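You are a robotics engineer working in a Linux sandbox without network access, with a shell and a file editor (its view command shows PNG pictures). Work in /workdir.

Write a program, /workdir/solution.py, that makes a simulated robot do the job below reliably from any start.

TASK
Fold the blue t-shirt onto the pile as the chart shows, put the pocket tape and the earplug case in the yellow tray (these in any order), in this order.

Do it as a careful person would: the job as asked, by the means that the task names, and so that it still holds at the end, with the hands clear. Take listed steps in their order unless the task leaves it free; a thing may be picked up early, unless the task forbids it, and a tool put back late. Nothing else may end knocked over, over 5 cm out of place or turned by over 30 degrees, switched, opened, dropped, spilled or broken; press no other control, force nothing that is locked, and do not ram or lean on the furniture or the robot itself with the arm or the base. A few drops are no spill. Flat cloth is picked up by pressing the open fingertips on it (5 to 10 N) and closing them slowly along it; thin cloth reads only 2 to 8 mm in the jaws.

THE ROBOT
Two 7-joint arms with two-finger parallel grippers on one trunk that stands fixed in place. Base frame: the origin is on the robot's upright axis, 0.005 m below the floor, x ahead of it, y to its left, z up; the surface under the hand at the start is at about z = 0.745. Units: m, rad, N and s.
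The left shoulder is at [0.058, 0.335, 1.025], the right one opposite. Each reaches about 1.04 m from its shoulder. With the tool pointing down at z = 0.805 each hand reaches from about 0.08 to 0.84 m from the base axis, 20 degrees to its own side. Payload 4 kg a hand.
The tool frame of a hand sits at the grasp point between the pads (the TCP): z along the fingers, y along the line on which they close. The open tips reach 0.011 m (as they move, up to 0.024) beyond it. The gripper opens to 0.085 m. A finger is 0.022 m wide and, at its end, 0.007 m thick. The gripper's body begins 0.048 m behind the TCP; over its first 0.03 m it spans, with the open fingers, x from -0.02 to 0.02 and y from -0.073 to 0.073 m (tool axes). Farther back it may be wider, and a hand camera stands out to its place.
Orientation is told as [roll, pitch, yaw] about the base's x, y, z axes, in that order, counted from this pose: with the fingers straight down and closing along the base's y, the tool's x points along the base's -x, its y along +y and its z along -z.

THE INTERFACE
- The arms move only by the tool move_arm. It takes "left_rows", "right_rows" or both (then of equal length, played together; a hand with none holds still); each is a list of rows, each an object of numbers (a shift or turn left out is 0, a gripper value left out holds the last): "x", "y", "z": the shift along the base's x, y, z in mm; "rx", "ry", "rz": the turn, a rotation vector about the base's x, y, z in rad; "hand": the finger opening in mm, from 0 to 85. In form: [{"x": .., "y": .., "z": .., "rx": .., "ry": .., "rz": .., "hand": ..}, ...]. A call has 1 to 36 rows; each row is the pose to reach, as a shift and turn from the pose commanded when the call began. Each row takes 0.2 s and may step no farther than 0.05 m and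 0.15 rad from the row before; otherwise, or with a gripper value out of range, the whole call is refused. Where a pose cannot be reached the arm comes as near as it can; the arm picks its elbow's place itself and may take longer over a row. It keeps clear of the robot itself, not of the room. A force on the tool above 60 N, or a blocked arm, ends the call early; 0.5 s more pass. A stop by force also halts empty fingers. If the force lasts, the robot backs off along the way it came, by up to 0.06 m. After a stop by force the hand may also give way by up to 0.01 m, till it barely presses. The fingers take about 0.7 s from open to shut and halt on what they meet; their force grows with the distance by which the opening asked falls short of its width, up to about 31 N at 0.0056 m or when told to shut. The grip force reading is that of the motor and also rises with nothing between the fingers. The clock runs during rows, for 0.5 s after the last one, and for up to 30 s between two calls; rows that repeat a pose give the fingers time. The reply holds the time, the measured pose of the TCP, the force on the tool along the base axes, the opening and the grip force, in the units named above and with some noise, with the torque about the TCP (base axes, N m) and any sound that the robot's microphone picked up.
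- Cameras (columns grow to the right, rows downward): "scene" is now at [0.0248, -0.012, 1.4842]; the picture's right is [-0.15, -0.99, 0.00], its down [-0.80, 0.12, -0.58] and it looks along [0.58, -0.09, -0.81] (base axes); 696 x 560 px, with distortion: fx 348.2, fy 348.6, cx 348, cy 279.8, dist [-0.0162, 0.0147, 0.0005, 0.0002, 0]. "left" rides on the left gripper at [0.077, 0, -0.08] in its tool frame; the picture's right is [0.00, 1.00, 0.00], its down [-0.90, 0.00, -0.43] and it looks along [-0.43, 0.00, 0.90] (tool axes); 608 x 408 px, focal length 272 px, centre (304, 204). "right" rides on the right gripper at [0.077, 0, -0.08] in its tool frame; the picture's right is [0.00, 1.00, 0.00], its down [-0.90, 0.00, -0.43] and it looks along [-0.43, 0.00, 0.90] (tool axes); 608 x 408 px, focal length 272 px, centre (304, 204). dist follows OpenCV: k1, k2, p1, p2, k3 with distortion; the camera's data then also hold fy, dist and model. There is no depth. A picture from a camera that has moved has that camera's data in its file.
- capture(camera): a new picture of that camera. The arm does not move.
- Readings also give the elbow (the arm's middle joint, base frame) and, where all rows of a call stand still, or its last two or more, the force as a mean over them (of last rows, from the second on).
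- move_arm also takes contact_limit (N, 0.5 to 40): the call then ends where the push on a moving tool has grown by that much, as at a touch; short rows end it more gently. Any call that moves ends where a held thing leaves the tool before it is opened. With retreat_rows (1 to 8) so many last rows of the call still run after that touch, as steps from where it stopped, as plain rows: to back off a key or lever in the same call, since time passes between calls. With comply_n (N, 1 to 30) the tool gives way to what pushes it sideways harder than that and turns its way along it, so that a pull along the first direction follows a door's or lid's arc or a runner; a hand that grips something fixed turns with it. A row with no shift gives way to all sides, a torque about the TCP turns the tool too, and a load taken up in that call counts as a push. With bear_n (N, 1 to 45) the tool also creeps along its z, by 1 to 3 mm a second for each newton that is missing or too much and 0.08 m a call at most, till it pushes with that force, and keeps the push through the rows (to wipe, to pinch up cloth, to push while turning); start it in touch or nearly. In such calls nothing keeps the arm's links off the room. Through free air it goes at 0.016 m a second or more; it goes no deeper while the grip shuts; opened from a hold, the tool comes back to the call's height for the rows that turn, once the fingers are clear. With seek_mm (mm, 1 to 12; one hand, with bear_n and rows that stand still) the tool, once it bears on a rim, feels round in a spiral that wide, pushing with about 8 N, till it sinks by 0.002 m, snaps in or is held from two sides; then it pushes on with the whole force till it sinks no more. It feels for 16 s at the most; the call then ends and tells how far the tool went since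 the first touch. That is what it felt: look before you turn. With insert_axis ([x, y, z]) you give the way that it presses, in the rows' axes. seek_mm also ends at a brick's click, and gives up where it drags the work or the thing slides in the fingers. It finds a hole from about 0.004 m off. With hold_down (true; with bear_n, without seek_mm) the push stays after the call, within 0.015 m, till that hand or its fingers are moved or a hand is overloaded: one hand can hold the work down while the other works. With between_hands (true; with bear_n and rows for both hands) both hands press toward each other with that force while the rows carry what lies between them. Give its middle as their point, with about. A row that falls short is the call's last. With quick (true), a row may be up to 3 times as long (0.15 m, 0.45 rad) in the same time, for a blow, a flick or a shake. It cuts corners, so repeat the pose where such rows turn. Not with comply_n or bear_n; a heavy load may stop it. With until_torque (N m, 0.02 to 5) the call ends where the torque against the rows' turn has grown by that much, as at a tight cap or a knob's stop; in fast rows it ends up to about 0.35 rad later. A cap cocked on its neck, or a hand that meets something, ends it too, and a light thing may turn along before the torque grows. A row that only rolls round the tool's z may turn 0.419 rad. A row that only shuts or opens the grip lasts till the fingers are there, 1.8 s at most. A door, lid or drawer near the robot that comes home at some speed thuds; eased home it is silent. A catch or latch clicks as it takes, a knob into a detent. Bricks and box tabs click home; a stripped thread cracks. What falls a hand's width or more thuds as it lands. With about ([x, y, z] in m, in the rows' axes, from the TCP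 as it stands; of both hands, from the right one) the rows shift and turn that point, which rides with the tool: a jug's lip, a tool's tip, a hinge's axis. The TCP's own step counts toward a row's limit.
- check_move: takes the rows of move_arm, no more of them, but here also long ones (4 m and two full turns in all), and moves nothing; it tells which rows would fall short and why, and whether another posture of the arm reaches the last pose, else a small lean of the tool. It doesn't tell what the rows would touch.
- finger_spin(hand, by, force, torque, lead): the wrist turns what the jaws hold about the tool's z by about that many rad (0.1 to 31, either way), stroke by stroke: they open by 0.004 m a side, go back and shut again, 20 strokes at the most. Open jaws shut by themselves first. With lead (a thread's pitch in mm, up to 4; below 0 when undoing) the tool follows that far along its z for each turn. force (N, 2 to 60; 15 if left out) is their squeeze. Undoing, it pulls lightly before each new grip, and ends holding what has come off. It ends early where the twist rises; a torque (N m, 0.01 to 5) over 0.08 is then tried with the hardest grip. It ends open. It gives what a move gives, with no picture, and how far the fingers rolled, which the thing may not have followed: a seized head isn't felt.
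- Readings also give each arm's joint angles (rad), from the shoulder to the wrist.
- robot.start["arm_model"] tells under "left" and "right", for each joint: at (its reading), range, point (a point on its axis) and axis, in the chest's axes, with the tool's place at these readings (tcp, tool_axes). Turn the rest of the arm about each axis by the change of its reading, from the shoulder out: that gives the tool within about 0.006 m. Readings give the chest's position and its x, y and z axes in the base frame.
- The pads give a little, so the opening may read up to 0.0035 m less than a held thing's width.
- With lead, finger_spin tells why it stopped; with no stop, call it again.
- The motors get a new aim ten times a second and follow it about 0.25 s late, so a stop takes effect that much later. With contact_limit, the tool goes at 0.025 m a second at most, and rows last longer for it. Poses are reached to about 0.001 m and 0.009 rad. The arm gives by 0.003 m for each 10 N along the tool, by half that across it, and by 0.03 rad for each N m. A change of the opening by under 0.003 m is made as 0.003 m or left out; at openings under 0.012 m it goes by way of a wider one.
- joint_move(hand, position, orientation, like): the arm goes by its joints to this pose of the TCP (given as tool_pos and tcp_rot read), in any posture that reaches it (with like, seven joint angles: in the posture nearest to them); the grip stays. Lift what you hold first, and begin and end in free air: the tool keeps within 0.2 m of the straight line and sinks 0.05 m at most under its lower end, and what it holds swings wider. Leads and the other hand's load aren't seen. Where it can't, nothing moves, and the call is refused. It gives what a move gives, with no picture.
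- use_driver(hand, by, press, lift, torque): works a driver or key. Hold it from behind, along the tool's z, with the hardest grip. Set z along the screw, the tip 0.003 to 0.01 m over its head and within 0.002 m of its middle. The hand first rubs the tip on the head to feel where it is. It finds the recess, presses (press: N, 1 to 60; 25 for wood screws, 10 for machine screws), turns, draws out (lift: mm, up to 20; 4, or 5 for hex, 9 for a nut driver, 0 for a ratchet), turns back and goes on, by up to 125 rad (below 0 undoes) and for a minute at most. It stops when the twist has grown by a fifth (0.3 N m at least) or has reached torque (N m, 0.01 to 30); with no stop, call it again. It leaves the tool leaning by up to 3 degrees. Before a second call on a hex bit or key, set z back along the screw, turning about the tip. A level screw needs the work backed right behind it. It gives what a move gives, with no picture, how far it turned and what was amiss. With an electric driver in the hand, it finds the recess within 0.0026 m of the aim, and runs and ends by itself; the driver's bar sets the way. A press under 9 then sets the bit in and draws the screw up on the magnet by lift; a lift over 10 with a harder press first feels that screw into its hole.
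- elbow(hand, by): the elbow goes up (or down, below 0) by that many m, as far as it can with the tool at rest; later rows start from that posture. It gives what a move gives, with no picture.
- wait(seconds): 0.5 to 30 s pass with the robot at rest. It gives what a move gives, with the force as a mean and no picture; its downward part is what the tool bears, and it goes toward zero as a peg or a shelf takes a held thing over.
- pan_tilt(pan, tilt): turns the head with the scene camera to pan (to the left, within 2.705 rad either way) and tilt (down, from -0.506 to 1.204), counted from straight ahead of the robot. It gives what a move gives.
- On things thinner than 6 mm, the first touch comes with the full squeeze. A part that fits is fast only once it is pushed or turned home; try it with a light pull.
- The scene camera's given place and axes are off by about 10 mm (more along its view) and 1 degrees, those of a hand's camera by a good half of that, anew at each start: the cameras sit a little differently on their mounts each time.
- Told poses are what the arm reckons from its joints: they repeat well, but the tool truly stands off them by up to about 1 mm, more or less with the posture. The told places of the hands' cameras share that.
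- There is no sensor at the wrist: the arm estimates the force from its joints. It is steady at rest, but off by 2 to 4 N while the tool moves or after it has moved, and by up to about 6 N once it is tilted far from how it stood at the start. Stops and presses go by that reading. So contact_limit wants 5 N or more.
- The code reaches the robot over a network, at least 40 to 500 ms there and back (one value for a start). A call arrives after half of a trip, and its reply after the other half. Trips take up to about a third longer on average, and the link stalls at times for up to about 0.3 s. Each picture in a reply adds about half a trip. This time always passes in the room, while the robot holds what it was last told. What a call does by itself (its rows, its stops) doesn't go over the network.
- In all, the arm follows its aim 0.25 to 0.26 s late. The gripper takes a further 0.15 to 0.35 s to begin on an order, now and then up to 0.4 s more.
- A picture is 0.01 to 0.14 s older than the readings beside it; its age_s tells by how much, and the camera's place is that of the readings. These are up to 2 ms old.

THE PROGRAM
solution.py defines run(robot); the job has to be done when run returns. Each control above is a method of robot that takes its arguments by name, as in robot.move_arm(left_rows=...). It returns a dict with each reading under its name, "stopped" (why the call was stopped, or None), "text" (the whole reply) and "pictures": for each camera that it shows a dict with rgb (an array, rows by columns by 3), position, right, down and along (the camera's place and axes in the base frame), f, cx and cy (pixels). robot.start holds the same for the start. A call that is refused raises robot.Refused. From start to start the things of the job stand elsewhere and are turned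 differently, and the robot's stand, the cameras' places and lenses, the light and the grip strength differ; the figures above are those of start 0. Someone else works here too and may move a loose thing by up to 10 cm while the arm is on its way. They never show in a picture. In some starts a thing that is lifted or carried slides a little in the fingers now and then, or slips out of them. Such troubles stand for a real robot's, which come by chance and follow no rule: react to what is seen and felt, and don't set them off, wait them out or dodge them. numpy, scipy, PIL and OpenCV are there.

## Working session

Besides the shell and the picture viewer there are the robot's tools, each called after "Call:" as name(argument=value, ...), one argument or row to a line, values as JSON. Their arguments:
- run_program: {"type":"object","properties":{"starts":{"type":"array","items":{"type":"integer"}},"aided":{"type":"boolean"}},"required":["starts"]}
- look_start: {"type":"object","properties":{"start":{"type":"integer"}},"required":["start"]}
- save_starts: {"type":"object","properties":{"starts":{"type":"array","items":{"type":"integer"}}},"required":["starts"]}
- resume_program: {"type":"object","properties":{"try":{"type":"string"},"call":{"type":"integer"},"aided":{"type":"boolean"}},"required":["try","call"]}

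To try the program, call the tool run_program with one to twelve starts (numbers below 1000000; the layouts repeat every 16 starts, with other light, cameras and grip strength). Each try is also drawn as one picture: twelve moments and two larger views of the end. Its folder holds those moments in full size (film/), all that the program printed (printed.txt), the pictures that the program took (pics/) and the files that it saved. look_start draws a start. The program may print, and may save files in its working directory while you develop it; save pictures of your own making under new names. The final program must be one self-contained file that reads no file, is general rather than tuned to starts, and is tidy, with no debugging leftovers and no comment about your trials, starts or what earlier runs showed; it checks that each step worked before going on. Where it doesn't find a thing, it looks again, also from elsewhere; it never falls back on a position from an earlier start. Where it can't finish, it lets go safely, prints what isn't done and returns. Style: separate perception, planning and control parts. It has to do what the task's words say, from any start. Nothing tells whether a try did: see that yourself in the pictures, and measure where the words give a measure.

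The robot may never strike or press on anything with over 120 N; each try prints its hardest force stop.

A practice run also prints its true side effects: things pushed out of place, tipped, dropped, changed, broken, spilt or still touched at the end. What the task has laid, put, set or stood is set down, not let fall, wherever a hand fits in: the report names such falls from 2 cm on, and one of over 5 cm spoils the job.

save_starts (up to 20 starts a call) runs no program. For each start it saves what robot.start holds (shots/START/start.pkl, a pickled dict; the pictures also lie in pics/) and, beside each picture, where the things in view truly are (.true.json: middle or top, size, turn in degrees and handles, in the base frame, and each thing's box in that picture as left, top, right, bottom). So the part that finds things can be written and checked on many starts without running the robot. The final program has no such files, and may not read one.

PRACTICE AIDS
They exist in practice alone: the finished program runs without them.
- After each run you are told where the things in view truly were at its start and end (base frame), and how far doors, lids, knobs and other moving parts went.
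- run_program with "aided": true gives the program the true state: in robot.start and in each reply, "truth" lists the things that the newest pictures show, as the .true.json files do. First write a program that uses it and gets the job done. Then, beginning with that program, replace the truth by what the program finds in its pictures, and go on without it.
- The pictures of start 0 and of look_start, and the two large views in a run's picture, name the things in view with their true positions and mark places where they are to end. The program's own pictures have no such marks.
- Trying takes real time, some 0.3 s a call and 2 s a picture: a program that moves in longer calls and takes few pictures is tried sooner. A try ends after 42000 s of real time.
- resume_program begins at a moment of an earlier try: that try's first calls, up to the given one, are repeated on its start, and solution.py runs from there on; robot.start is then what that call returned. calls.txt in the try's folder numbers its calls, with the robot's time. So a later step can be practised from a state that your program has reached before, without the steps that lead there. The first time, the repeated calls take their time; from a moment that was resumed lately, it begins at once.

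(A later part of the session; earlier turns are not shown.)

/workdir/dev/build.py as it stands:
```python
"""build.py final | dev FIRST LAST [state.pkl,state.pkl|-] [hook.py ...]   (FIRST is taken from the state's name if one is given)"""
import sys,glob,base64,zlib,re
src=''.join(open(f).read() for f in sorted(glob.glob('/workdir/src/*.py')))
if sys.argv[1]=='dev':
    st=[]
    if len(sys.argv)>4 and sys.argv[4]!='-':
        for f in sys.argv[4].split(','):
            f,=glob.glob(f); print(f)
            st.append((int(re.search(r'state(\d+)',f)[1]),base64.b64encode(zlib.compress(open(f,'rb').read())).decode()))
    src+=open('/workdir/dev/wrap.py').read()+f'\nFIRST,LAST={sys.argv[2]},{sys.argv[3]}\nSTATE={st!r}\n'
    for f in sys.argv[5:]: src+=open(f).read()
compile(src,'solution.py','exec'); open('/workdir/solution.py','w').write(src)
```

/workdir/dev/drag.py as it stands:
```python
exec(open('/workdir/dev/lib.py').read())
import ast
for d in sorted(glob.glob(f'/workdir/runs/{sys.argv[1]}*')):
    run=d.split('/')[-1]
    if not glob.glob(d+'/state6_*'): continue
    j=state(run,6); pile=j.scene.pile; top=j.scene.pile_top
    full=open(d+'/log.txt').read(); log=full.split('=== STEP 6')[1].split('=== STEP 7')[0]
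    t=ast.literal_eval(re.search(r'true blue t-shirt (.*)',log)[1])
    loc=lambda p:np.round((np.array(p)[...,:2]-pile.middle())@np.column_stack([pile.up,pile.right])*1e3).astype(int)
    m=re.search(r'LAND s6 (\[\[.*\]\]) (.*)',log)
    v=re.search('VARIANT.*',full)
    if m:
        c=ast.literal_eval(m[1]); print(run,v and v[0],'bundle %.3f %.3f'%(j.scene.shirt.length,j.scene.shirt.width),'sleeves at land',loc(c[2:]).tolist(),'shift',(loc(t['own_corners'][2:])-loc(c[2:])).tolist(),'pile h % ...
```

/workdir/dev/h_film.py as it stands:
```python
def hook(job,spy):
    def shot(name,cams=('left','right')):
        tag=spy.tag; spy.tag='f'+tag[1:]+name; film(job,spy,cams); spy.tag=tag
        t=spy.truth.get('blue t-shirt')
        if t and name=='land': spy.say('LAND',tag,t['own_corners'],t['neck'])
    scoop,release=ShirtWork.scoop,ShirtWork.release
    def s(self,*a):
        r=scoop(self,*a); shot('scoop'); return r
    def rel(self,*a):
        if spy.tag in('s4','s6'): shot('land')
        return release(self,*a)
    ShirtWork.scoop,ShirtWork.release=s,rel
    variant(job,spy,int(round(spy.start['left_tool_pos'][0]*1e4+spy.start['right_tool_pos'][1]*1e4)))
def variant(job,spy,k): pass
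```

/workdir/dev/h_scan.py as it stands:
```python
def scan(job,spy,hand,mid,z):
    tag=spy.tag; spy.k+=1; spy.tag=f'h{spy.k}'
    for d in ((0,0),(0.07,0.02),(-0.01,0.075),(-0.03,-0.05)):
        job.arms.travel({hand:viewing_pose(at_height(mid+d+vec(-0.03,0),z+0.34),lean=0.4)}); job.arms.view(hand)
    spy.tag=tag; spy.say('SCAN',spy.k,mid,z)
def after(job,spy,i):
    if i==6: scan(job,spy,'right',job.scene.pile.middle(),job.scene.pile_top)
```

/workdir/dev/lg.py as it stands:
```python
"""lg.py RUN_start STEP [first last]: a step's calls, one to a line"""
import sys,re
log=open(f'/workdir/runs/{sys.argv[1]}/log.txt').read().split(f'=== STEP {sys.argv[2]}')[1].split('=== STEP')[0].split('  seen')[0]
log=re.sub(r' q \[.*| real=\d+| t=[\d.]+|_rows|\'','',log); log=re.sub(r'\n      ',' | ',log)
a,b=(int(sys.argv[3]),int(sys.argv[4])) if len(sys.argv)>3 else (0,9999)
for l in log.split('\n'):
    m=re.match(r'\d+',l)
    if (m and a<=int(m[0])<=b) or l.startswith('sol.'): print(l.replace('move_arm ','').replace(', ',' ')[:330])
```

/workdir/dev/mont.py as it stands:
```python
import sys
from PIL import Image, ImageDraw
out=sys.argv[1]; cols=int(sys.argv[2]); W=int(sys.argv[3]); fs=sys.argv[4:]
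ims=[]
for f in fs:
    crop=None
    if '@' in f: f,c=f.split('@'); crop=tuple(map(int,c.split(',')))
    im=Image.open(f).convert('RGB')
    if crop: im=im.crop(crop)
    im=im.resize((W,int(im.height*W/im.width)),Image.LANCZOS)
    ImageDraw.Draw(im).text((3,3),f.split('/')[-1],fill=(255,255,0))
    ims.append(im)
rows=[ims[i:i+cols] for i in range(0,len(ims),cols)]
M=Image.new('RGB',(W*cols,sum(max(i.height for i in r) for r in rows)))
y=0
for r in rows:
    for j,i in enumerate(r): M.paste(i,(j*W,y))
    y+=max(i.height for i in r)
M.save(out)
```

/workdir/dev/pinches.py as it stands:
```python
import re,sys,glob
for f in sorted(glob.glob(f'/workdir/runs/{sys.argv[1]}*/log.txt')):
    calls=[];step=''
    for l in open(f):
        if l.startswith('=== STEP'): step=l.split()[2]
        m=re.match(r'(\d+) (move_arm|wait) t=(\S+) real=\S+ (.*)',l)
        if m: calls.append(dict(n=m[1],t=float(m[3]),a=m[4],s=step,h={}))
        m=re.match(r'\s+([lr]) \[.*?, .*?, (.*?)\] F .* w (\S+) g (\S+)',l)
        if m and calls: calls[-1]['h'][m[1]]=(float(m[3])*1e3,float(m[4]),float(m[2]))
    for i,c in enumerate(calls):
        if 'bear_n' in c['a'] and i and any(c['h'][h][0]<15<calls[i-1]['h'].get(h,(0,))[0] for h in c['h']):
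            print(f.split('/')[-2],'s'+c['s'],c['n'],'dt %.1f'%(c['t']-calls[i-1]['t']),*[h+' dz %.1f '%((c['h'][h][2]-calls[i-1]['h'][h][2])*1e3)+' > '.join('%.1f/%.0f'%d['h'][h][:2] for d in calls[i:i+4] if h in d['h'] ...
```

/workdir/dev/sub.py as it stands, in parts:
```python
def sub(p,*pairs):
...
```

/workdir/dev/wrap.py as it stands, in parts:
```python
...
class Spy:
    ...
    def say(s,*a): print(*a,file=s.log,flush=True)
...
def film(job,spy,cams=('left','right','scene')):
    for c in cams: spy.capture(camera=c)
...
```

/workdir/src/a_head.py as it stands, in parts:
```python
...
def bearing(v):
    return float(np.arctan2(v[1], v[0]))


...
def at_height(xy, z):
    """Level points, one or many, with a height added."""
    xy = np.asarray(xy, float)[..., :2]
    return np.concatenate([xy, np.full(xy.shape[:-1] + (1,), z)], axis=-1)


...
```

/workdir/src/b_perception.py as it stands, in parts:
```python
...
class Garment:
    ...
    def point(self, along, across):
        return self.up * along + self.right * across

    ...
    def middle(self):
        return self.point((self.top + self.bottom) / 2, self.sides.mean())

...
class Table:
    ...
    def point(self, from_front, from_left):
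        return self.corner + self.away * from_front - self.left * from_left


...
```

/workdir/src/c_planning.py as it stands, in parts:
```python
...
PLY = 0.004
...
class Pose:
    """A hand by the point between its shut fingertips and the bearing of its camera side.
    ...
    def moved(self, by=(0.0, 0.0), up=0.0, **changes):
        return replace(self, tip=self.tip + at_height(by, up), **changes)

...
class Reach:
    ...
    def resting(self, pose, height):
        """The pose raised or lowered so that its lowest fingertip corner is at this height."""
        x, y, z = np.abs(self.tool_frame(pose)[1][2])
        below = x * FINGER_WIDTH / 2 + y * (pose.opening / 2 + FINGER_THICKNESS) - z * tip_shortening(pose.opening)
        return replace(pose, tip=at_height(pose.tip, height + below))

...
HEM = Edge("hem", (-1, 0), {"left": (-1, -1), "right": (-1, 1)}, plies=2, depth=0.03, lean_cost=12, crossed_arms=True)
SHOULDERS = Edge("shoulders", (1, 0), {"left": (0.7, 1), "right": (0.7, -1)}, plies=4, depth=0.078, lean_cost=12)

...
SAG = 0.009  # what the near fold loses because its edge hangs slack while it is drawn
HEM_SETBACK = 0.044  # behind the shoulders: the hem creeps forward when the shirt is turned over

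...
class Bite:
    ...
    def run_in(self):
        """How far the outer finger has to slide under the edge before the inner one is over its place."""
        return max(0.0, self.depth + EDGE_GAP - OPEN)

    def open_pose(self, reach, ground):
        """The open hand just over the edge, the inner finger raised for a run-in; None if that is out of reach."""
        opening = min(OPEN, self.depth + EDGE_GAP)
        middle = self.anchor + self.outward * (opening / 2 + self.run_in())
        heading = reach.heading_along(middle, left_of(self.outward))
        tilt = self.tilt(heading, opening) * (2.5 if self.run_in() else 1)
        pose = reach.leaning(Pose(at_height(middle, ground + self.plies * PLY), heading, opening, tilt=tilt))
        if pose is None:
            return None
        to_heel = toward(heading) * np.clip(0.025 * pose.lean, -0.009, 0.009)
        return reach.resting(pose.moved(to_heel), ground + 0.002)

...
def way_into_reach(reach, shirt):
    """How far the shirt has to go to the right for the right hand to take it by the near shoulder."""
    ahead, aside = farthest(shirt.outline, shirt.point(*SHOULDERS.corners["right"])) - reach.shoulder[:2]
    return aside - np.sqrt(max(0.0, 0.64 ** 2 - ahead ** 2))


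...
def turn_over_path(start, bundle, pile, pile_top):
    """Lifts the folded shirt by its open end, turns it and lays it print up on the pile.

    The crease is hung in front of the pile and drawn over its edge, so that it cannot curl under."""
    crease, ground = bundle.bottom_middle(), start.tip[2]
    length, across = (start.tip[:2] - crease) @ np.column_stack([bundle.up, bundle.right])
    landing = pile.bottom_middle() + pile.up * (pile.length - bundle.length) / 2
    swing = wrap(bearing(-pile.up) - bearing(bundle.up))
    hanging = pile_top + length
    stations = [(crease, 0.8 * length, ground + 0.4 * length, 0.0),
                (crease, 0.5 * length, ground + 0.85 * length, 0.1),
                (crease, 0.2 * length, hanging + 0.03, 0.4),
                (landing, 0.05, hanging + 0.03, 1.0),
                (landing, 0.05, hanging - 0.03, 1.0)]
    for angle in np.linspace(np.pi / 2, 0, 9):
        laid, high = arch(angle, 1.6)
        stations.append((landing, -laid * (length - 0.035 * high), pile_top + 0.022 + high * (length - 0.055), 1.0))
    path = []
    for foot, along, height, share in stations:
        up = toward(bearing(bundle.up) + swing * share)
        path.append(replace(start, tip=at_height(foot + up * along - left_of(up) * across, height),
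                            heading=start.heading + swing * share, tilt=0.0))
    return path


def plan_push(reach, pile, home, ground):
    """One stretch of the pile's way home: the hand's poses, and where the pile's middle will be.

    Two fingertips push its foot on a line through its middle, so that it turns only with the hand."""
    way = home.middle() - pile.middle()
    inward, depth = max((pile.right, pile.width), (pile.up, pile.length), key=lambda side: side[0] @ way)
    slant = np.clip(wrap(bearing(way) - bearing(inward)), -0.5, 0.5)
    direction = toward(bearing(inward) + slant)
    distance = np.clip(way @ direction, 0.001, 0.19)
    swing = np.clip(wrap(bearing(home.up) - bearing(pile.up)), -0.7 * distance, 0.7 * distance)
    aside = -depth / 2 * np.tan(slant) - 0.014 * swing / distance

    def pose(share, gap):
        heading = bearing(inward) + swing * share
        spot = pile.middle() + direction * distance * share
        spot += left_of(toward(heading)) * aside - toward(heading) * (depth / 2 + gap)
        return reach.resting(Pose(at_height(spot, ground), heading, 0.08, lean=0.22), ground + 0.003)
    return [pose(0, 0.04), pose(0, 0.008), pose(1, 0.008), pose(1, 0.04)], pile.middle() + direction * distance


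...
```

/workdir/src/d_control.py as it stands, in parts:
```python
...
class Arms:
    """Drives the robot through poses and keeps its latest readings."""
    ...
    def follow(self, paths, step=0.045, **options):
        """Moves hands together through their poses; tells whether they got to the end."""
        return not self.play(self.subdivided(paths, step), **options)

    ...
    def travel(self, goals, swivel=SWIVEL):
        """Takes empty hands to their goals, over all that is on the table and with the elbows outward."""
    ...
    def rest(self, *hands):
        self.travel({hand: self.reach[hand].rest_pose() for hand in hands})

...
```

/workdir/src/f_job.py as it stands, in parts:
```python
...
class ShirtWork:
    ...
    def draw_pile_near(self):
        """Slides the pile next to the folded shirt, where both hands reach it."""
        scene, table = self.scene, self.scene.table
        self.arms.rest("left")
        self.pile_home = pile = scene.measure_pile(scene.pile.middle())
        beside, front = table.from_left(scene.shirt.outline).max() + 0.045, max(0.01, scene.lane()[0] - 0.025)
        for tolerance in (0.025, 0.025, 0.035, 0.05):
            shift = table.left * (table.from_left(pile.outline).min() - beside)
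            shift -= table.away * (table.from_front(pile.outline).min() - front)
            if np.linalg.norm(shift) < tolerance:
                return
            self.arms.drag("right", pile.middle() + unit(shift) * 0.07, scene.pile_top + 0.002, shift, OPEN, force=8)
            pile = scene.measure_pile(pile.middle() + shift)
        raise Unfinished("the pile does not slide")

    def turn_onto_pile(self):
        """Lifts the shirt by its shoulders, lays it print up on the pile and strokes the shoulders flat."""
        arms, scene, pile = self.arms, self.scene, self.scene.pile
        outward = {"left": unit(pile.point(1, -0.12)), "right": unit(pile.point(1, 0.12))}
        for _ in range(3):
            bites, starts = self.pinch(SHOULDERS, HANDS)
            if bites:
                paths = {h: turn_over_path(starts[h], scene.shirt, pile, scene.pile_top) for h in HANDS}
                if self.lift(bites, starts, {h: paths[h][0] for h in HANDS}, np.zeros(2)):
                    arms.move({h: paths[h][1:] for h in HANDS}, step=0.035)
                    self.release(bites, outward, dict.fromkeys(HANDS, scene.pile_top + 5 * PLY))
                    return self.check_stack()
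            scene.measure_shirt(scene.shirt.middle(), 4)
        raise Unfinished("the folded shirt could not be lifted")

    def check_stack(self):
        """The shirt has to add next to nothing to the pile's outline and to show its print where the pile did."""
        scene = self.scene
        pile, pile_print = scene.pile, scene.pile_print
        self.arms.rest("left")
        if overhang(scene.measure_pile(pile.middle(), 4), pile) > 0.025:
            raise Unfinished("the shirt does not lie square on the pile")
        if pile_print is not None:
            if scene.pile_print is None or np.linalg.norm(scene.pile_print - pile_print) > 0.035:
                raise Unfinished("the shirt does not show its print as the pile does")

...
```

```bash
cd /workdir && python3 dev/stack.py 026 | cut -c1-260; python3 dev/drag.py 026; for d in runs/026_*; do echo $d $(grep -E "^TOP" $d/log.txt); done; python3 dev/pinches.py 026 | grep s6
```

```text
026_start49 pile 0.353 0.272 stack 0.374 0.272 corners [[-183, -146], [-192, 128], [148, 120], [141, -127]] hem [[106, -55], [76, 65]] neck [152, -12] top 39 true pile [[4, 2], [4, 2]]
026_start50 pile 0.350 0.269 stack 0.366 0.272 corners [[148, -123], [-194, -138], [-184, 139], [159, 105]] hem [[103, -44], [83, 87]] neck [153, -1] top 34 true pile [[7, -1], [7, -1]]
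026_start51 pile 0.353 0.272 stack 0.360 0.288 corners [[151, -128], [-171, -136], [-175, 142], [156, 119]] hem [[124, -54], [91, 101]] neck [160, 0] top 40 true pile [[0, 2], [0, 2]]
026_start52 pile 0.350 0.268 stack 0.358 0.285 corners [[132, -140], [-165, -135], [-175, 142], [153, 132]] hem [[131, -63], [82, 112]] neck [161, 17] top 36 true pile [[0, 1], [0, 1]]
026_start53 pile 0.352 0.271 stack 0.367 0.285 corners [[143, -132], [-193, -118], [-157, 158], [170, 111]] hem [[110, -77], [71, 121]] neck [164, -20] top 38 true pile [[1, -4], [1, -4]]
026_start54 pile 0.353 0.271 stack 0.364 0.287 corners [[-179, -138], [-188, 138], [142, 137], [150, -122]] hem [[117, -55], [65, 83]] neck [154, 6] top 38 true pile [[1, -5], [1, -5]]
026_start55 pile 0.351 0.271 stack 0.363 0.281 corners [[148, -134], [-186, -138], [-176, 140], [154, 118]] hem [[118, -46], [87, 72]] neck [157, -5] top 35 true pile [[6, 0], [6, 0]]
026_start56 pile 0.353 0.270 stack 0.371 0.281 corners [[158, -112], [-181, -133], [-187, 145], [153, 126]] hem [[113, -45], [67, 117]] neck [157, 17] top 36 true pile [[-2, -3], [-2, -3]]
026_start57 pile 0.349 0.270 stack 0.354 0.272 corners [[-174, -132], [-176, 132], [161, 119], [160, -136]] hem [[121, -38], [130, 47]] neck [163, -10] top 41 true pile [[7, 2], [7, 2]]
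026_start60 pile 0.348 0.268 stack 0.353 0.273 corners [[166, -115], [-163, -147], [-181, 114], [155, 106]] hem [[124, -26], [125, 44]] neck [159, -9] top 35 true pile [[6, 1], [6, 1]]
026_start62 pile 0.351 0.270 stack 0.357 0.273 corners [[151, -118], [-176, -139], [-180, 134], [149, 126]] hem [[111, -69], [70, 102]] neck [155, 6] top 36 true pile [[3, -1], [3, -1]]
026_start63 pile 0.351 0.270 stack 0.366 0.279 corners [[149, -114], [-190, -125], [-185, 150], [160, 120]] hem [[104, -35], [88, 56]] neck [157, -3] top 41 true pile [[4, -6], [4, -6]]
026_start49 VARIANT 0.066 0.092 bundle 0.376 0.276 sleeves at land [[-5, -449], [-157, -413]] shift [[21, 383], [164, 477]] pile h 36.8 top 39
026_start50 VARIANT 0.072 0.103 bundle 0.387 0.280 sleeves at land [[107, -434], [-56, -435]] shift [[-104, 358], [68, 499]] pile h 37.6 top 34
026_start51 VARIANT 0.057 0.0769 bundle 0.372 0.291 sleeves at land [[104, -439], [-43, -444]] shift [[-94, 376], [66, 502]] pile h 37.9 top 40
026_start52 VARIANT 0.057 0.0769 bundle 0.372 0.279 sleeves at land [[56, -435], [-91, -404]] shift [[-44, 372], [99, 469]] pile h 39.0 top 36
026_start53 VARIANT 0.066 0.092 bundle 0.383 0.285 sleeves at land [[135, -438], [-13, -445]] shift [[-103, 371], [10, 493]] pile h 38.9 top 38
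026_start54 VARIANT 0.066 0.092 bundle 0.384 0.283 sleeves at land [[69, -445], [-78, -424]] shift [[-71, 404], [77, 488]] pile h 38.0 top 38
026_start55 VARIANT 0.066 0.092 bundle 0.372 0.279 sleeves at land [[-1, -73], [21, 68]] shift [[1, -1], [0, 0]] pile h 37.0 top 35
026_start56 VARIANT 0.072 0.103 bundle 0.385 0.278 sleeves at land [[0, -58], [8, 70]] shift [[-1, -1], [0, 0]] pile h 37.4 top 36
026_start57 VARIANT 0.057 0.0769 bundle 0.369 0.272 sleeves at land [[26, -76], [33, 72]] shift [[-1, 0], [0, 0]] pile h 38.3 top 41
026_start60 VARIANT 0.057 0.0769 bundle 0.375 0.269 sleeves at land [[90, -441], [-83, -447]] shift [[-73, 354], [93, 517]] pile h 38.0 top 35
026_start62 VARIANT 0.066 0.092 bundle 0.376 0.275 sleeves at land [[11, -70], [12, 74]] shift [[0, 0], [0, 0]] pile h 37.2 top 36
026_start63 VARIANT 0.072 0.103 bundle 0.389 0.277 sleeves at land [[-3, -48], [10, 76]] shift [[1, -1], [0, 0]] pile h 38.3 top 41
runs/026_start49 TOP1 39 TOP2 39
runs/026_start50 TOP1 34 TOP2 33
runs/026_start51 TOP1 40 TOP2 38
runs/026_start52 TOP1 36 TOP2 34
runs/026_start53 TOP1 38 TOP2 38
runs/026_start54 TOP1 38 TOP2 35
runs/026_start55 TOP1 35 TOP2 33
runs/026_start56 TOP1 36 TOP2 35
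runs/026_start57 TOP1 41 TOP2 38
runs/026_start60 TOP1 35 TOP2 33
runs/026_start62 TOP1 36 TOP2 34
runs/026_start63 TOP1 41 TOP2 36
026_start49 s6 168 dt 9.8 l dz 7.6 8.3/20 > 8.1/17 | r dz 3.8 6.5/23 > 5.2/44 > 5.2/44 |
026_start49 s6 181 dt 9.7 r dz 6.2 7.3/24 > 6.8/22 > 6.8/21 > 6.0/19 |
026_start50 s6 184 dt 5.4 l dz 5.9 8.4/23 > 8.1/22 | r dz 4.8 7.3/22 > 6.7/20 > 6.7/20 |
026_start50 s6 196 dt 5.1 r dz 7.6 11.6/23 > 10.0/19 > 9.7/18 > 9.2/17 |
026_start51 s6 165 dt 3.6 l dz 13.2 9.9/21 > 9.2/19 | r dz 11.0 6.9/18 > 6.3/16 > 5.9/16 |
026_start51 s6 177 dt 3.4 r dz 13.1 8.3/21 > 7.6/19 > 7.3/18 > 6.9/18 |
026_start52 s6 169 dt 4.0 l dz 13.3 10.4/20 > 9.4/18 | r dz 11.2 6.5/16 > 6.1/16 > 6.1/16 |
026_start52 s6 181 dt 3.5 r dz 14.0 10.4/20 > 9.4/19 > 9.4/18 > 8.6/17 |
026_start53 s6 171 dt 9.8 l dz 6.8 7.6/16 > 7.2/13 > 6.0/42 > 6.0/42 | r dz 7.8 6.8/33 > 6.4/30 > 6.4/30 |
026_start53 s6 185 dt 6.2 l dz 8.4 7.6/32 > 7.2/30 > 6.8/28 > 6.0/25 | r dz 6.6 8.8/42 > 8.4/41 > 8.0/40 > 8.0/40 |
026_start54 s6 173 dt 9.6 l dz 7.4 10.1/24 > 8.4/19 | r dz 6.2 8.4/6 > 6.0/18 > 5.5/17 > 5.5/17 |
026_start54 s6 187 dt 5.5 r dz 8.0 8.4/20 > 7.7/18 > 7.2/17 > 7.2/17 |
026_start55 s6 174 dt 4.8 l dz 6.4 8.3/31 > 8.3/31 > 8.1/31 > 7.5/30 | r dz 6.9 9.6/30 > 8.3/28 > 8.1/26 > 7.5/25 |
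026_start56 s6 168 dt 5.3 l dz 7.5 8.4/32 > 7.3/29 > 7.3/29 > 6.8/28 | r dz 9.1 9.2/30 > 8.4/28 > 8.4/28 > 8.4/28 |
026_start57 s6 184 dt 4.2 l dz 12.6 8.8/23 > 8.0/21 > 8.0/21 > 7.6/20 | r dz 13.9 8.8/39 > 8.4/37 > 8.0/37 > 7.6/35 |
026_start60 s6 188 dt 3.5 l dz 14.8 7.0/24 > 6.2/22 > 6.2/22 | r dz 12.5 9.4/26 > 9.0/24 |
026_start60 s6 200 dt 3.5 l dz 12.8 8.6/25 > 8.2/24 > 8.2/24 > 7.4/23 |
026_start62 s6 167 dt 4.9 l dz 8.7 9.0/21 > 7.0/18 > 6.6/17 > 6.2/17 | r dz 8.1 9.4/20 > 7.4/17 > 7.4/16 > 7.0/16 |
026_start63 s6 169 dt 9.6 l dz 4.1 7.6/18 > 7.1/16 > 6.7/16 > 6.7/15 | r dz 9.9 8.8/35 > 7.6/32 > 7.1/31 > 7.1/30 |
```

View /tmp/a.png

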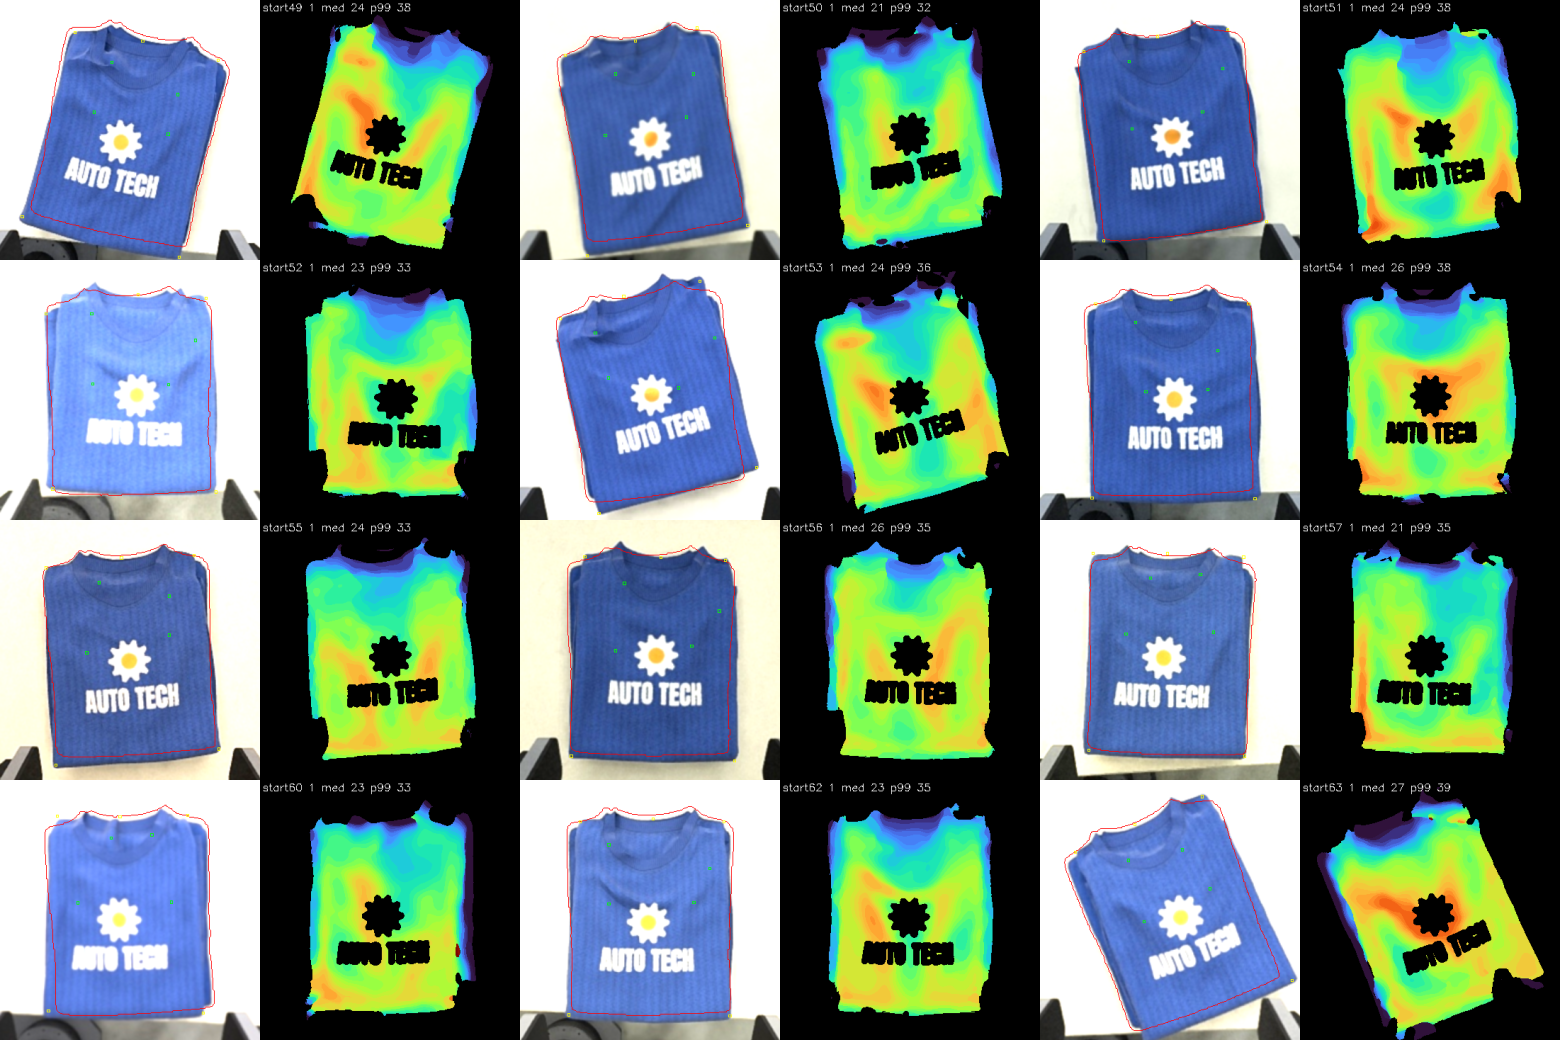

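```bash
cd /workdir && python3 dev/mont.py /tmp/b.png 4 400 $(for s in 49 50 51 52 53 54; do for f in runs/026_start$s/v*_f6scoop_right.jpg; do echo $f@134,150,474,400; done; done; for s in 55 56 62 63; do echo $(ls runs/026_start$s/v*_f6scoop_right.jpg)@134,150,474,400; done); python3 dev/mont.py /tmp/c.png 4 400 $(for s in 49 50 53 54 55 56 62 63; do echo $(ls runs/026_start$s/v*_f6scoop_left.jpg | head -1)@134,150,474,400; echo $(ls runs/026_start$s/v*_s6_right.jpg | head -1)@104,100,504,394; done)
```

```text
(no output)
```

View /tmp/b.png

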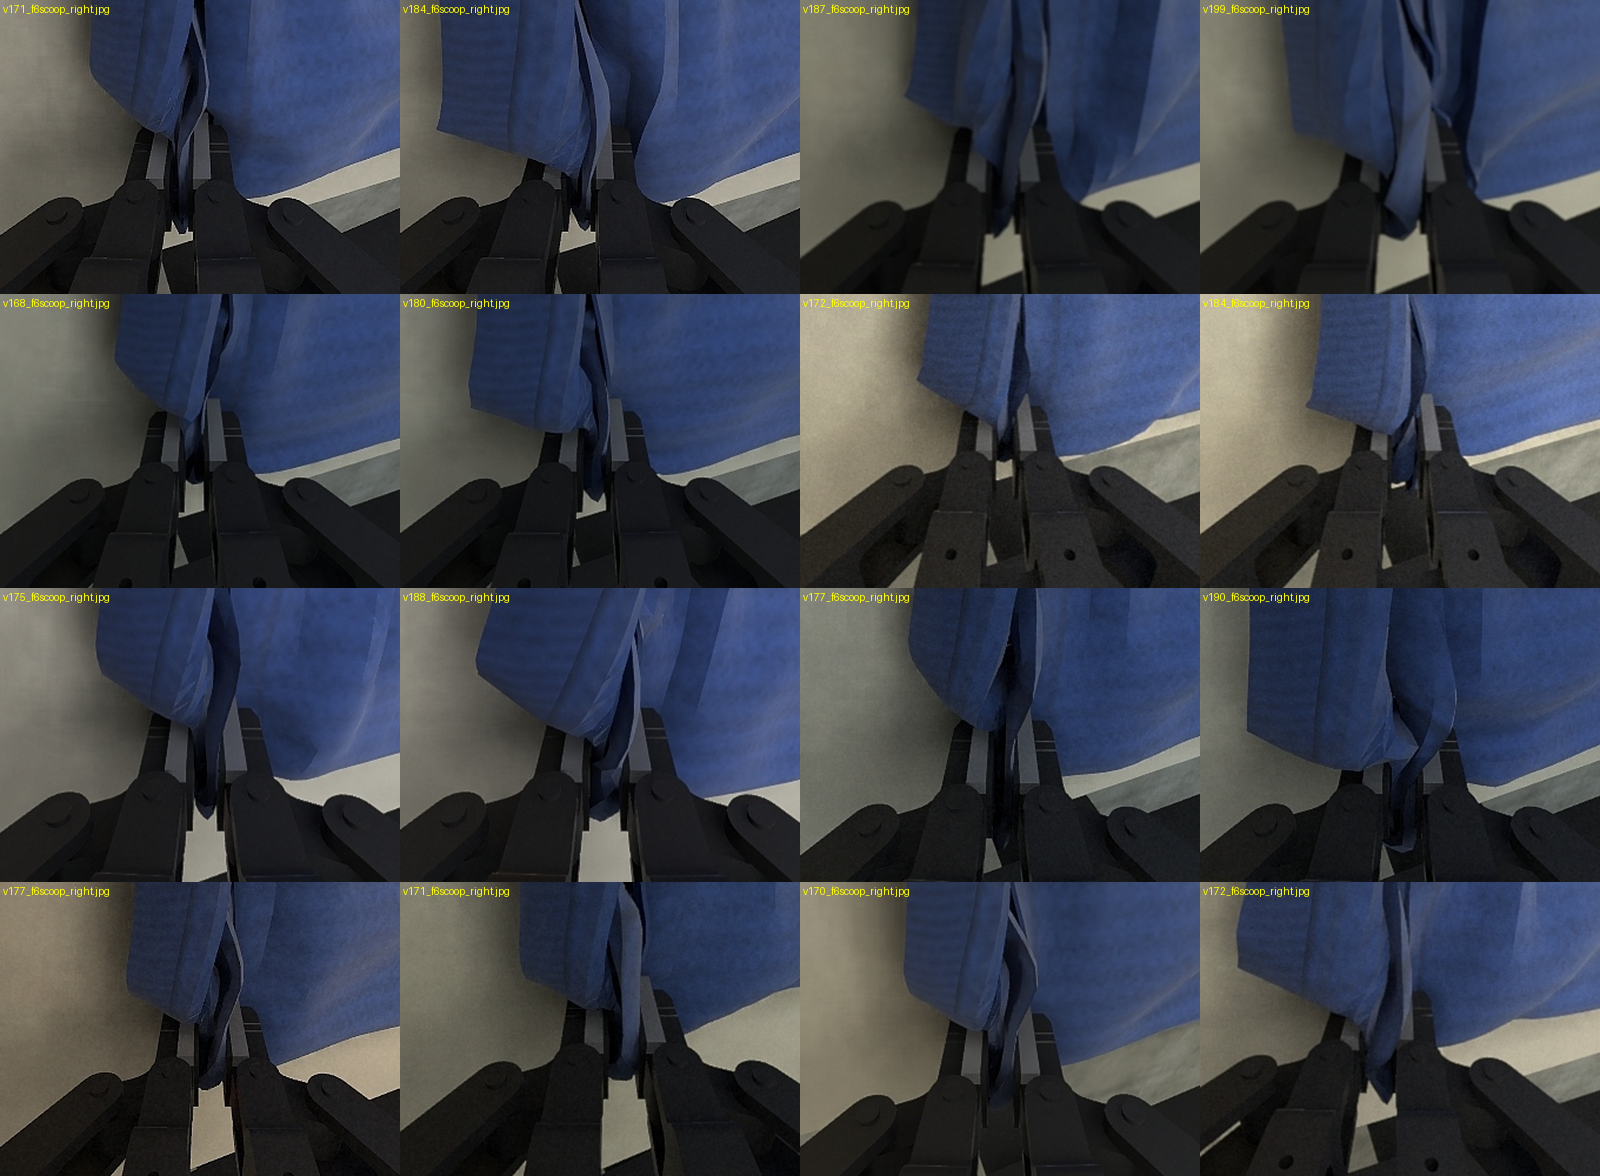

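View /tmp/c.png

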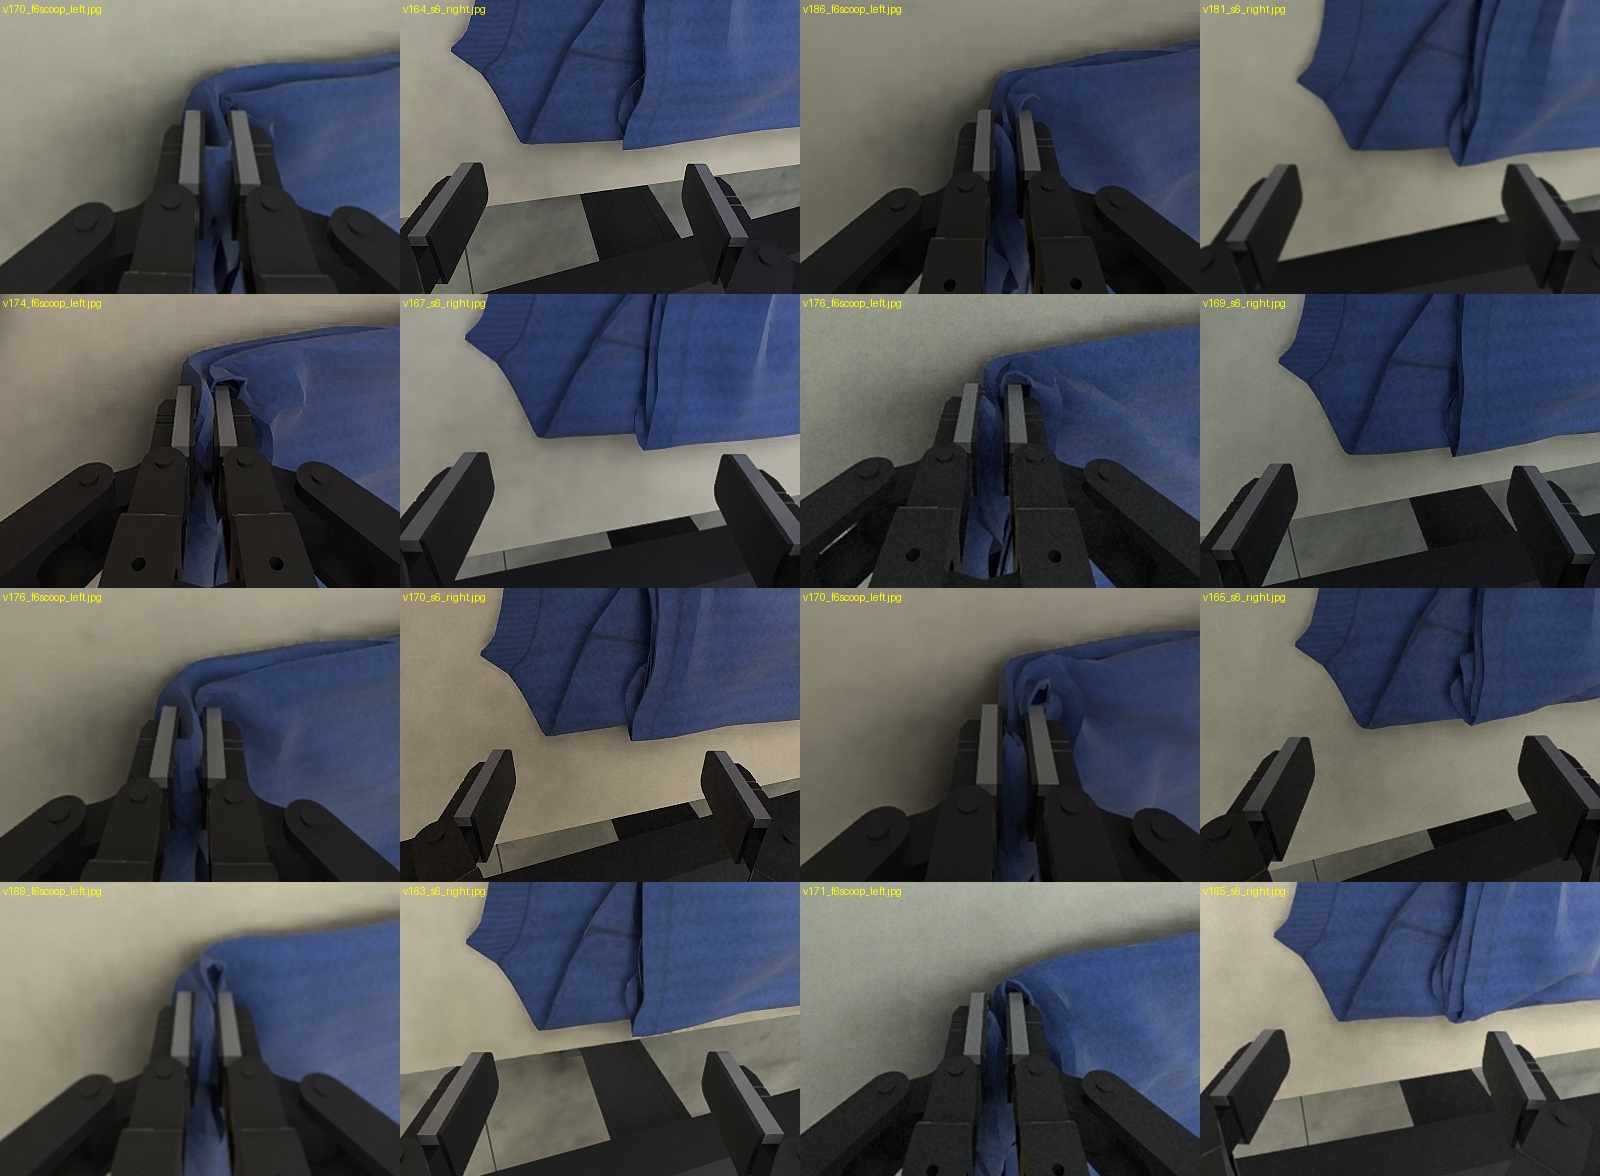

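```bash
cd /workdir && cat > /tmp/e.py <<'E'
exec(open('/workdir/dev/sub.py').read())
sub('c_planning.py',('plies=4, depth=0.078','plies=4, depth=0.104'),('HEM_SETBACK = 0.044','HEM_SETBACK = 0.064'),
 ('(2.5 if self.run_in() else 1)','(RAISE if self.run_in() else 1)'),('0.64 ** 2','RR ** 2'),
 ('pile.up * (pile.length - bundle.length) / 2','pile.up * ((pile.length - bundle.length) / 2 + 0.003)'),
 ('def plan_push(','''def patting_path(reach, pile, pile_top):
    """The open fingertips pat the shirt where it is thickest: over the sleeves and at the crease."""
    path = []
    for spot in ((0.04, 0.0), (0.0, -0.05), (0.0, 0.05), (-0.05, 0.06), (-0.05, -0.06), (-0.15, -0.07), (-0.15, 0.07)):
        pose = Pose(at_height(pile.middle() + pile.point(*spot), pile_top), bearing(pile.up))
        pat = reach.resting(pose, pile_top + 3.5 * PLY)
        path += [pat.moved(up=0.04), pat, pat.moved(up=0.04)]
    return path


def plan_push('''))
sub('f_job.py',('''                    return self.check_stack()
''','''                    self.pat_flat()
                    return self.check_stack()
'''),('    def check_stack(','''    def pat_flat(self):
        start, *pats = patting_path(self.arms.reach["right"], self.scene.pile, self.scene.pile_top)
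        self.arms.rest("left")
        self.arms.travel({"right": start})
        self.arms.follow({"right": pats}, step=0.012)

    def check_stack('''),('''        self.arms.rest("left")
        if overhang''','        if overhang'))
E
python3 /tmp/e.py; cat > dev/h_x.py <<'E'
def variant(job,spy,k):
    global RAISE,RR
    RAISE,RR=((2.5,0.64),(3.2,0.62))[k%2]; spy.say('VARIANT',RAISE)
    mv=Arms.move
    def move(self,paths,step=0.045,**o):
        if spy.tag=='s6' and 'bear_n' in o and len(next(iter(paths.values())))>10:
            mv(self,{h:p[:3] for h,p in paths.items()},step,**o)
            spy.tag='f6run'; film(job,spy,('left','right')); spy.tag='s6'
            paths={h:p[3:] for h,p in paths.items()}
        return mv(self,paths,step,**o)
    Arms.move=move
E
python3 dev/build.py dev 0 7 - dev/h_film.py dev/h_scan.py dev/h_x.py; python3 dev/pinches.py 026 | grep -v s6 | cut -c1-150; python3 dev/lg.py 026_start55 6 | cut -c1-170
```

```text
026_start49 s2 71 dt 2.5 l dz 0.2 2.3/24 > 2.1/23 > 2.1/23 > 2.1/23 | r dz 0.5 2.3/42 > 2.3/42 > 2.3/42 > 2.3/42 |
026_start49 s3 103 dt 2.7 l dz 0.4 3.1/18 > 3.1/18 > 3.1/18 > 3.1/17 | r dz 0.9 3.6/44 > 3.6/44 > 3.6/44 > 3.6/44 |
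026_start49 s4 130 dt 2.7 l dz 1.0 3.9/17 > 3.6/16 > 3.6/16 > 3.6/16 | r dz 0.8 3.6/44 > 3.1/44 > 3.1/44 > 3.1/44 |
026_start50 s2 85 dt 2.1 l dz 0.3 2.4/10 > 2.4/24 > 1.9/23 > 1.9/24 | r dz 0.4 2.4/8 > 1.9/24 > 1.9/23 > 1.9/24 |
026_start50 s3 118 dt 2.2 l dz 0.0 2.4/10 > 1.9/24 > 1.9/24 > 1.9/24 | r dz 0.3 5.1/4 > 4.1/22 > 4.1/21 > 4.1/22 |
026_start50 s4 145 dt 1.7 l dz 0.3 3.5/8 > 3.2/24 > 2.7/24 > 2.7/24 | r dz 1.0 4.3/24 > 4.3/24 > 4.3/24 |
026_start51 s2 69 dt 2.1 l dz 0.2 2.6/9 > 2.3/21 > 2.3/21 > 2.3/21 | r dz 0.7 2.3/9 > 2.3/21 > 2.3/21 > 2.3/21 |
026_start51 s3 101 dt 2.3 l dz 0.1 2.3/6 > 2.3/21 > 2.3/20 > 2.3/21 | r dz 0.6 5.0/21 > 5.0/21 > 5.0/21 |
026_start51 s4 129 dt 1.8 l dz 0.7 4.3/4 > 3.6/3 > 2.3/20 > 2.0/20 | r dz 0.6 4.3/20 > 4.3/20 |
026_start52 s2 71 dt 1.5 l dz 0.3 2.9/8 > 2.5/21 > 2.5/21 > 2.5/20 | r dz 0.3 2.9/5 > 2.5/21 > 2.5/21 > 2.5/21 |
026_start52 s3 105 dt 2.3 l dz 0.1 3.6/2 > 2.5/21 > 2.5/21 > 2.5/21 | r dz 0.9 1.4/21 > 1.4/20 > 1.4/21 |
026_start52 s4 133 dt 1.7 l dz 0.9 5.8/3 > 3.6/21 > 3.6/20 | r dz 0.7 7.6/5 > 4.7/13 > 3.6/21 > 3.2/21 |
026_start53 s2 70 dt 2.5 l dz 0.4 2.0/40 > 2.0/40 > 2.0/40 > 2.0/39 | r dz 0.7 2.0/15 > 2.0/15 > 2.0/15 > 2.0/15 |
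026_start53 s3 102 dt 2.7 l dz 0.3 3.6/9 > 2.8/42 > 2.8/42 > 2.8/42 | r dz 0.9 4.0/11 > 3.2/42 > 3.2/42 > 3.2/42 |
026_start53 s4 130 dt 2.8 l dz 0.7 2.4/42 > 2.4/42 | r dz 0.8 4.8/6 > 4.4/6 > 3.6/42 > 3.6/42 |
026_start54 s2 71 dt 2.3 l dz 0.3 2.4/20 > 2.4/20 > 2.4/20 | r dz 0.8 2.9/8 > 2.4/25 > 2.4/25 > 2.4/25 |
026_start54 s3 104 dt 2.0 l dz -0.1 3.1/4 > 2.4/25 > 2.4/25 > 2.4/24 | r dz 0.7 2.4/25 > 2.4/25 > 2.4/25 |
026_start54 s4 135 dt 2.5 l dz 0.8 3.6/26 > 3.6/25 > 3.1/25 > 3.1/24 | r dz 1.4 3.6/25 > 3.6/25 > 3.6/25 > 3.6/24 |
026_start55 s2 73 dt 1.6 l dz -0.2 2.3/20 > 2.3/20 > 2.3/20 | r dz 0.7 2.3/8 > 1.6/31 > 1.6/30 > 1.6/31 |
026_start55 s3 107 dt 2.3 l dz -0.2 2.9/4 > 2.1/30 > 2.1/31 > 2.1/31 | r dz 0.5 2.9/6 > 2.3/31 > 2.3/31 > 2.3/30 |
026_start55 s4 134 dt 1.8 l dz 0.7 4.4/6 > 3.9/5 > 3.1/30 > 3.1/31 | r dz 0.2 4.7/6 > 4.7/6 > 3.9/31 > 3.9/31 |
026_start56 s2 71 dt 2.3 l dz 0.5 2.4/28 > 2.0/27 > 2.0/27 > 2.0/27 | r dz 0.6 2.0/32 > 2.0/32 > 2.0/32 > 2.0/32 |
026_start56 s3 103 dt 2.4 l dz 0.1 2.9/31 > 2.9/32 > 2.9/32 | r dz 1.2 2.4/13 > 2.4/31 > 2.4/31 > 2.4/32 |
026_start56 s4 130 dt 2.0 l dz 1.1 4.0/9 > 4.0/12 > 3.3/32 > 3.3/32 | r dz 1.0 4.8/4 > 4.4/4 > 3.3/32 > 3.3/32 |
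026_start57 s2 84 dt 2.4 l dz 0.0 2.0/35 > 2.0/34 > 2.0/34 | r dz 0.6 2.4/12 > 2.4/38 > 2.0/39 > 2.0/39 |
026_start57 s3 119 dt 2.2 l dz 0.4 2.4/8 > 2.0/39 > 2.0/39 > 2.0/39 | r dz 0.4 4.0/27 > 3.6/38 > 3.6/39 |
026_start57 s4 147 dt 3.0 l dz 1.1 3.6/39 > 3.6/39 > 3.6/39 > 3.6/39 | r dz 0.7 4.0/38 > 3.6/39 > 3.6/39 > 3.6/39 |
026_start60 s2 93 dt 2.0 l dz 0.6 2.3/10 > 2.0/28 > 2.0/28 > 2.0/28 | r dz 0.4 2.3/12 > 2.3/28 > 2.3/28 > 2.3/27 |
026_start60 s3 125 dt 1.7 l dz -0.2 3.1/6 > 2.3/28 > 2.3/28 > 2.3/28 | r dz 0.7 3.9/28 > 3.9/28 > 3.9/28 |
026_start60 s4 153 dt 1.7 l dz 0.5 4.7/5 > 3.9/4 > 2.7/28 > 2.7/28 | r dz 0.6 7.4/12 > 6.2/19 > 6.2/19 |
026_start62 s2 69 dt 2.2 l dz 0.1 2.3/17 > 2.3/17 > 2.3/16 | r dz 0.6 3.1/3 > 2.3/21 > 2.3/21 > 2.3/21 |
026_start62 s3 103 dt 2.4 l dz 0.4 5.5/3 > 3.1/21 > 3.1/21 > 3.1/21 | r dz 0.1 2.3/6 > 2.0/21 > 2.0/22 > 2.0/21 |
026_start62 s4 131 dt 1.8 l dz 0.7 6.6/5 > 3.9/15 > 3.9/21 > 3.5/21 | r dz 1.2 6.2/6 > 3.5/21 > 3.5/21 |
026_start63 s2 70 dt 2.3 l dz 0.2 2.3/24 > 2.3/24 > 2.3/24 > 2.3/24 | r dz 0.0 1.3/22 > 1.3/22 > 1.3/22 > 1.3/21 |
026_start63 s3 101 dt 2.5 l dz 0.6 2.7/6 > 2.1/34 > 2.1/35 | r dz 0.6 5.3/8 > 5.3/7 > 4.0/34 > 4.0/35 |
026_start63 s4 130 dt 1.9 l dz 1.4 4.4/8 > 3.2/34 > 3.2/35 > 2.7/35 | r dz 0.8 4.4/11 > 3.6/35 > 3.6/35 > 3.6/35 |
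163 {left: 15 right: 15} | l [0.639 0.1789 0.8732] F [0.3 0.6 -0.5] w 0.0853 g 0.1 | r [0.4264 0.1839 0.8725] F [-0.4 -1.1 -0.4] w 0.0853 g 0.0
164 {right: 17} | r [0.3896 -0.5297 1.0699] F [-0.2 0.2 -1.0] w 0.0853 g 0.0
165 joint_move {hand: right} | r [0.3897 -0.5301 1.0696] F [-1.2 -0.7 -0.2] w 0.0853 g 0.0
166 {right: 17} | r [0.4267 0.1843 0.8732] F [-2.2 -0.1 -0.2] w 0.0853 g 0.1
167 joint_move {hand: right} | r [0.4265 0.1844 0.8734] F [-1.3 -1.2 -1.2] w 0.0853 g 0.2
168 {left: 2 right: 2} | l [0.6397 0.1783 0.8339] F [0.5 0.0 -0.7] w 0.0853 g 0.0 | r [0.4271 0.1847 0.8326] F [-1.0 -0.7 -1.2] w 0.0853 g 0.1
169 capture left
170 capture right
171 {left: 4 right: 4} | l [0.6487 0.1814 0.773] F [0.8 0.9 1.1] w 0.0853 g 0.0 | r [0.4307 0.1886 0.7742] F [-0.2 -1.0 -1.1] w 0.0853 g 0.0
172 {left: 3 right: 3 bear_n: 7} | l [0.6486 0.181 0.7706] F [1.0 3.0 3.8] w 0.0855 g 0.4 | r [0.4302 0.1885 0.7698] F [0.0 1.5 4.3] w 0.0861 g 1.3
173 {left: 3 right: 3 bear_n: 7} | l [0.6487 0.1809 0.7702] F [-0.1 4.0 5.4] w 0.0855 g 0.2 | r [0.4305 0.189 0.7694] F [-0.6 1.4 4.9] w 0.0861 g 2.2
174 {left: 20 right: 20 bear_n: 7} | l [0.6472 0.1334 0.7766] F [-0.2 0.2 8.3] w 0.0083 g 30.7 | r [0.4306 0.1437 0.7763] F [0.5 -0.8 8.9] w 0.0096 g 30.3
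175 {left: 2 right: 2} | l [0.6468 0.1351 0.786] F [-1.8 0.0 -0.1] w 0.0083 g 30.7 | r [0.4292 0.1425 0.7852] F [-0.8 0.0 1.0] w 0.0083 g 27.8
176 capture left
177 capture right
178 {left: 5 right: 5} | l [0.6448 0.0696 0.888] F [0.6 1.0 0.8] w 0.0081 g 31.1 | r [0.4281 0.0787 0.8883] F [-0.3 -1.5 -1.2] w 0.0081 g 26.0
179 {left: 36 right: 36} | l [0.5163 -0.2406 0.943] F [-1.8 -0.5 -1.4] w 0.0075 g 29.5 | r [0.5346 -0.4594 0.9447] F [-0.3 -0.9 -0.1] w 0.0075 g 24.8
180 {left: 6 right: 6} | l [0.5906 -0.2352 0.83] F [-1.1 0.3 1.4] w 0.0075 g 29.7 | r [0.611 -0.455 0.8316] F [-3.1 0.0 1.5] w 0.0075 g 25.4
181 capture left
182 capture right
183 {left: 11 right: 11} | l [0.6899 -0.2139 0.8793] F [0.6 1.7 1.6] w 0.0276 g 0.2 | r [0.7159 -0.4608 0.8769] F [-1.1 -2.1 -0.5] w 0.0276 g 0.1
184 {left: 22} | l [0.3904 0.5289 1.0694] F [0.7 1.8 0.0] w 0.0853 g 0.2
185 {right: 15} | r [0.425 -0.3621 1.1431] F [-2.8 -0.6 -1.0] w 0.0853 g 0.1
186 capture right
187 {right: 4} | r [0.4365 -0.3628 1.0219] F [-1.0 0.0 0.2] w 0.0853 g 0.1
188 capture right
189 {right: 3} | r [0.5086 -0.3416 1.0211] F [-1.0 -0.2 1.1] w 0.0853 g 0.0
190 capture right
191 {right: 4} | r [0.4265 -0.2864 1.0203] F [0.1 0.2 -0.4] w 0.0853 g 0.1
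192 capture right
193 {right: 4} | r [0.4075 -0.4104 1.0215] F [-2.2 -1.4 -0.2] w 0.0853 g 0.1
194 capture right
```

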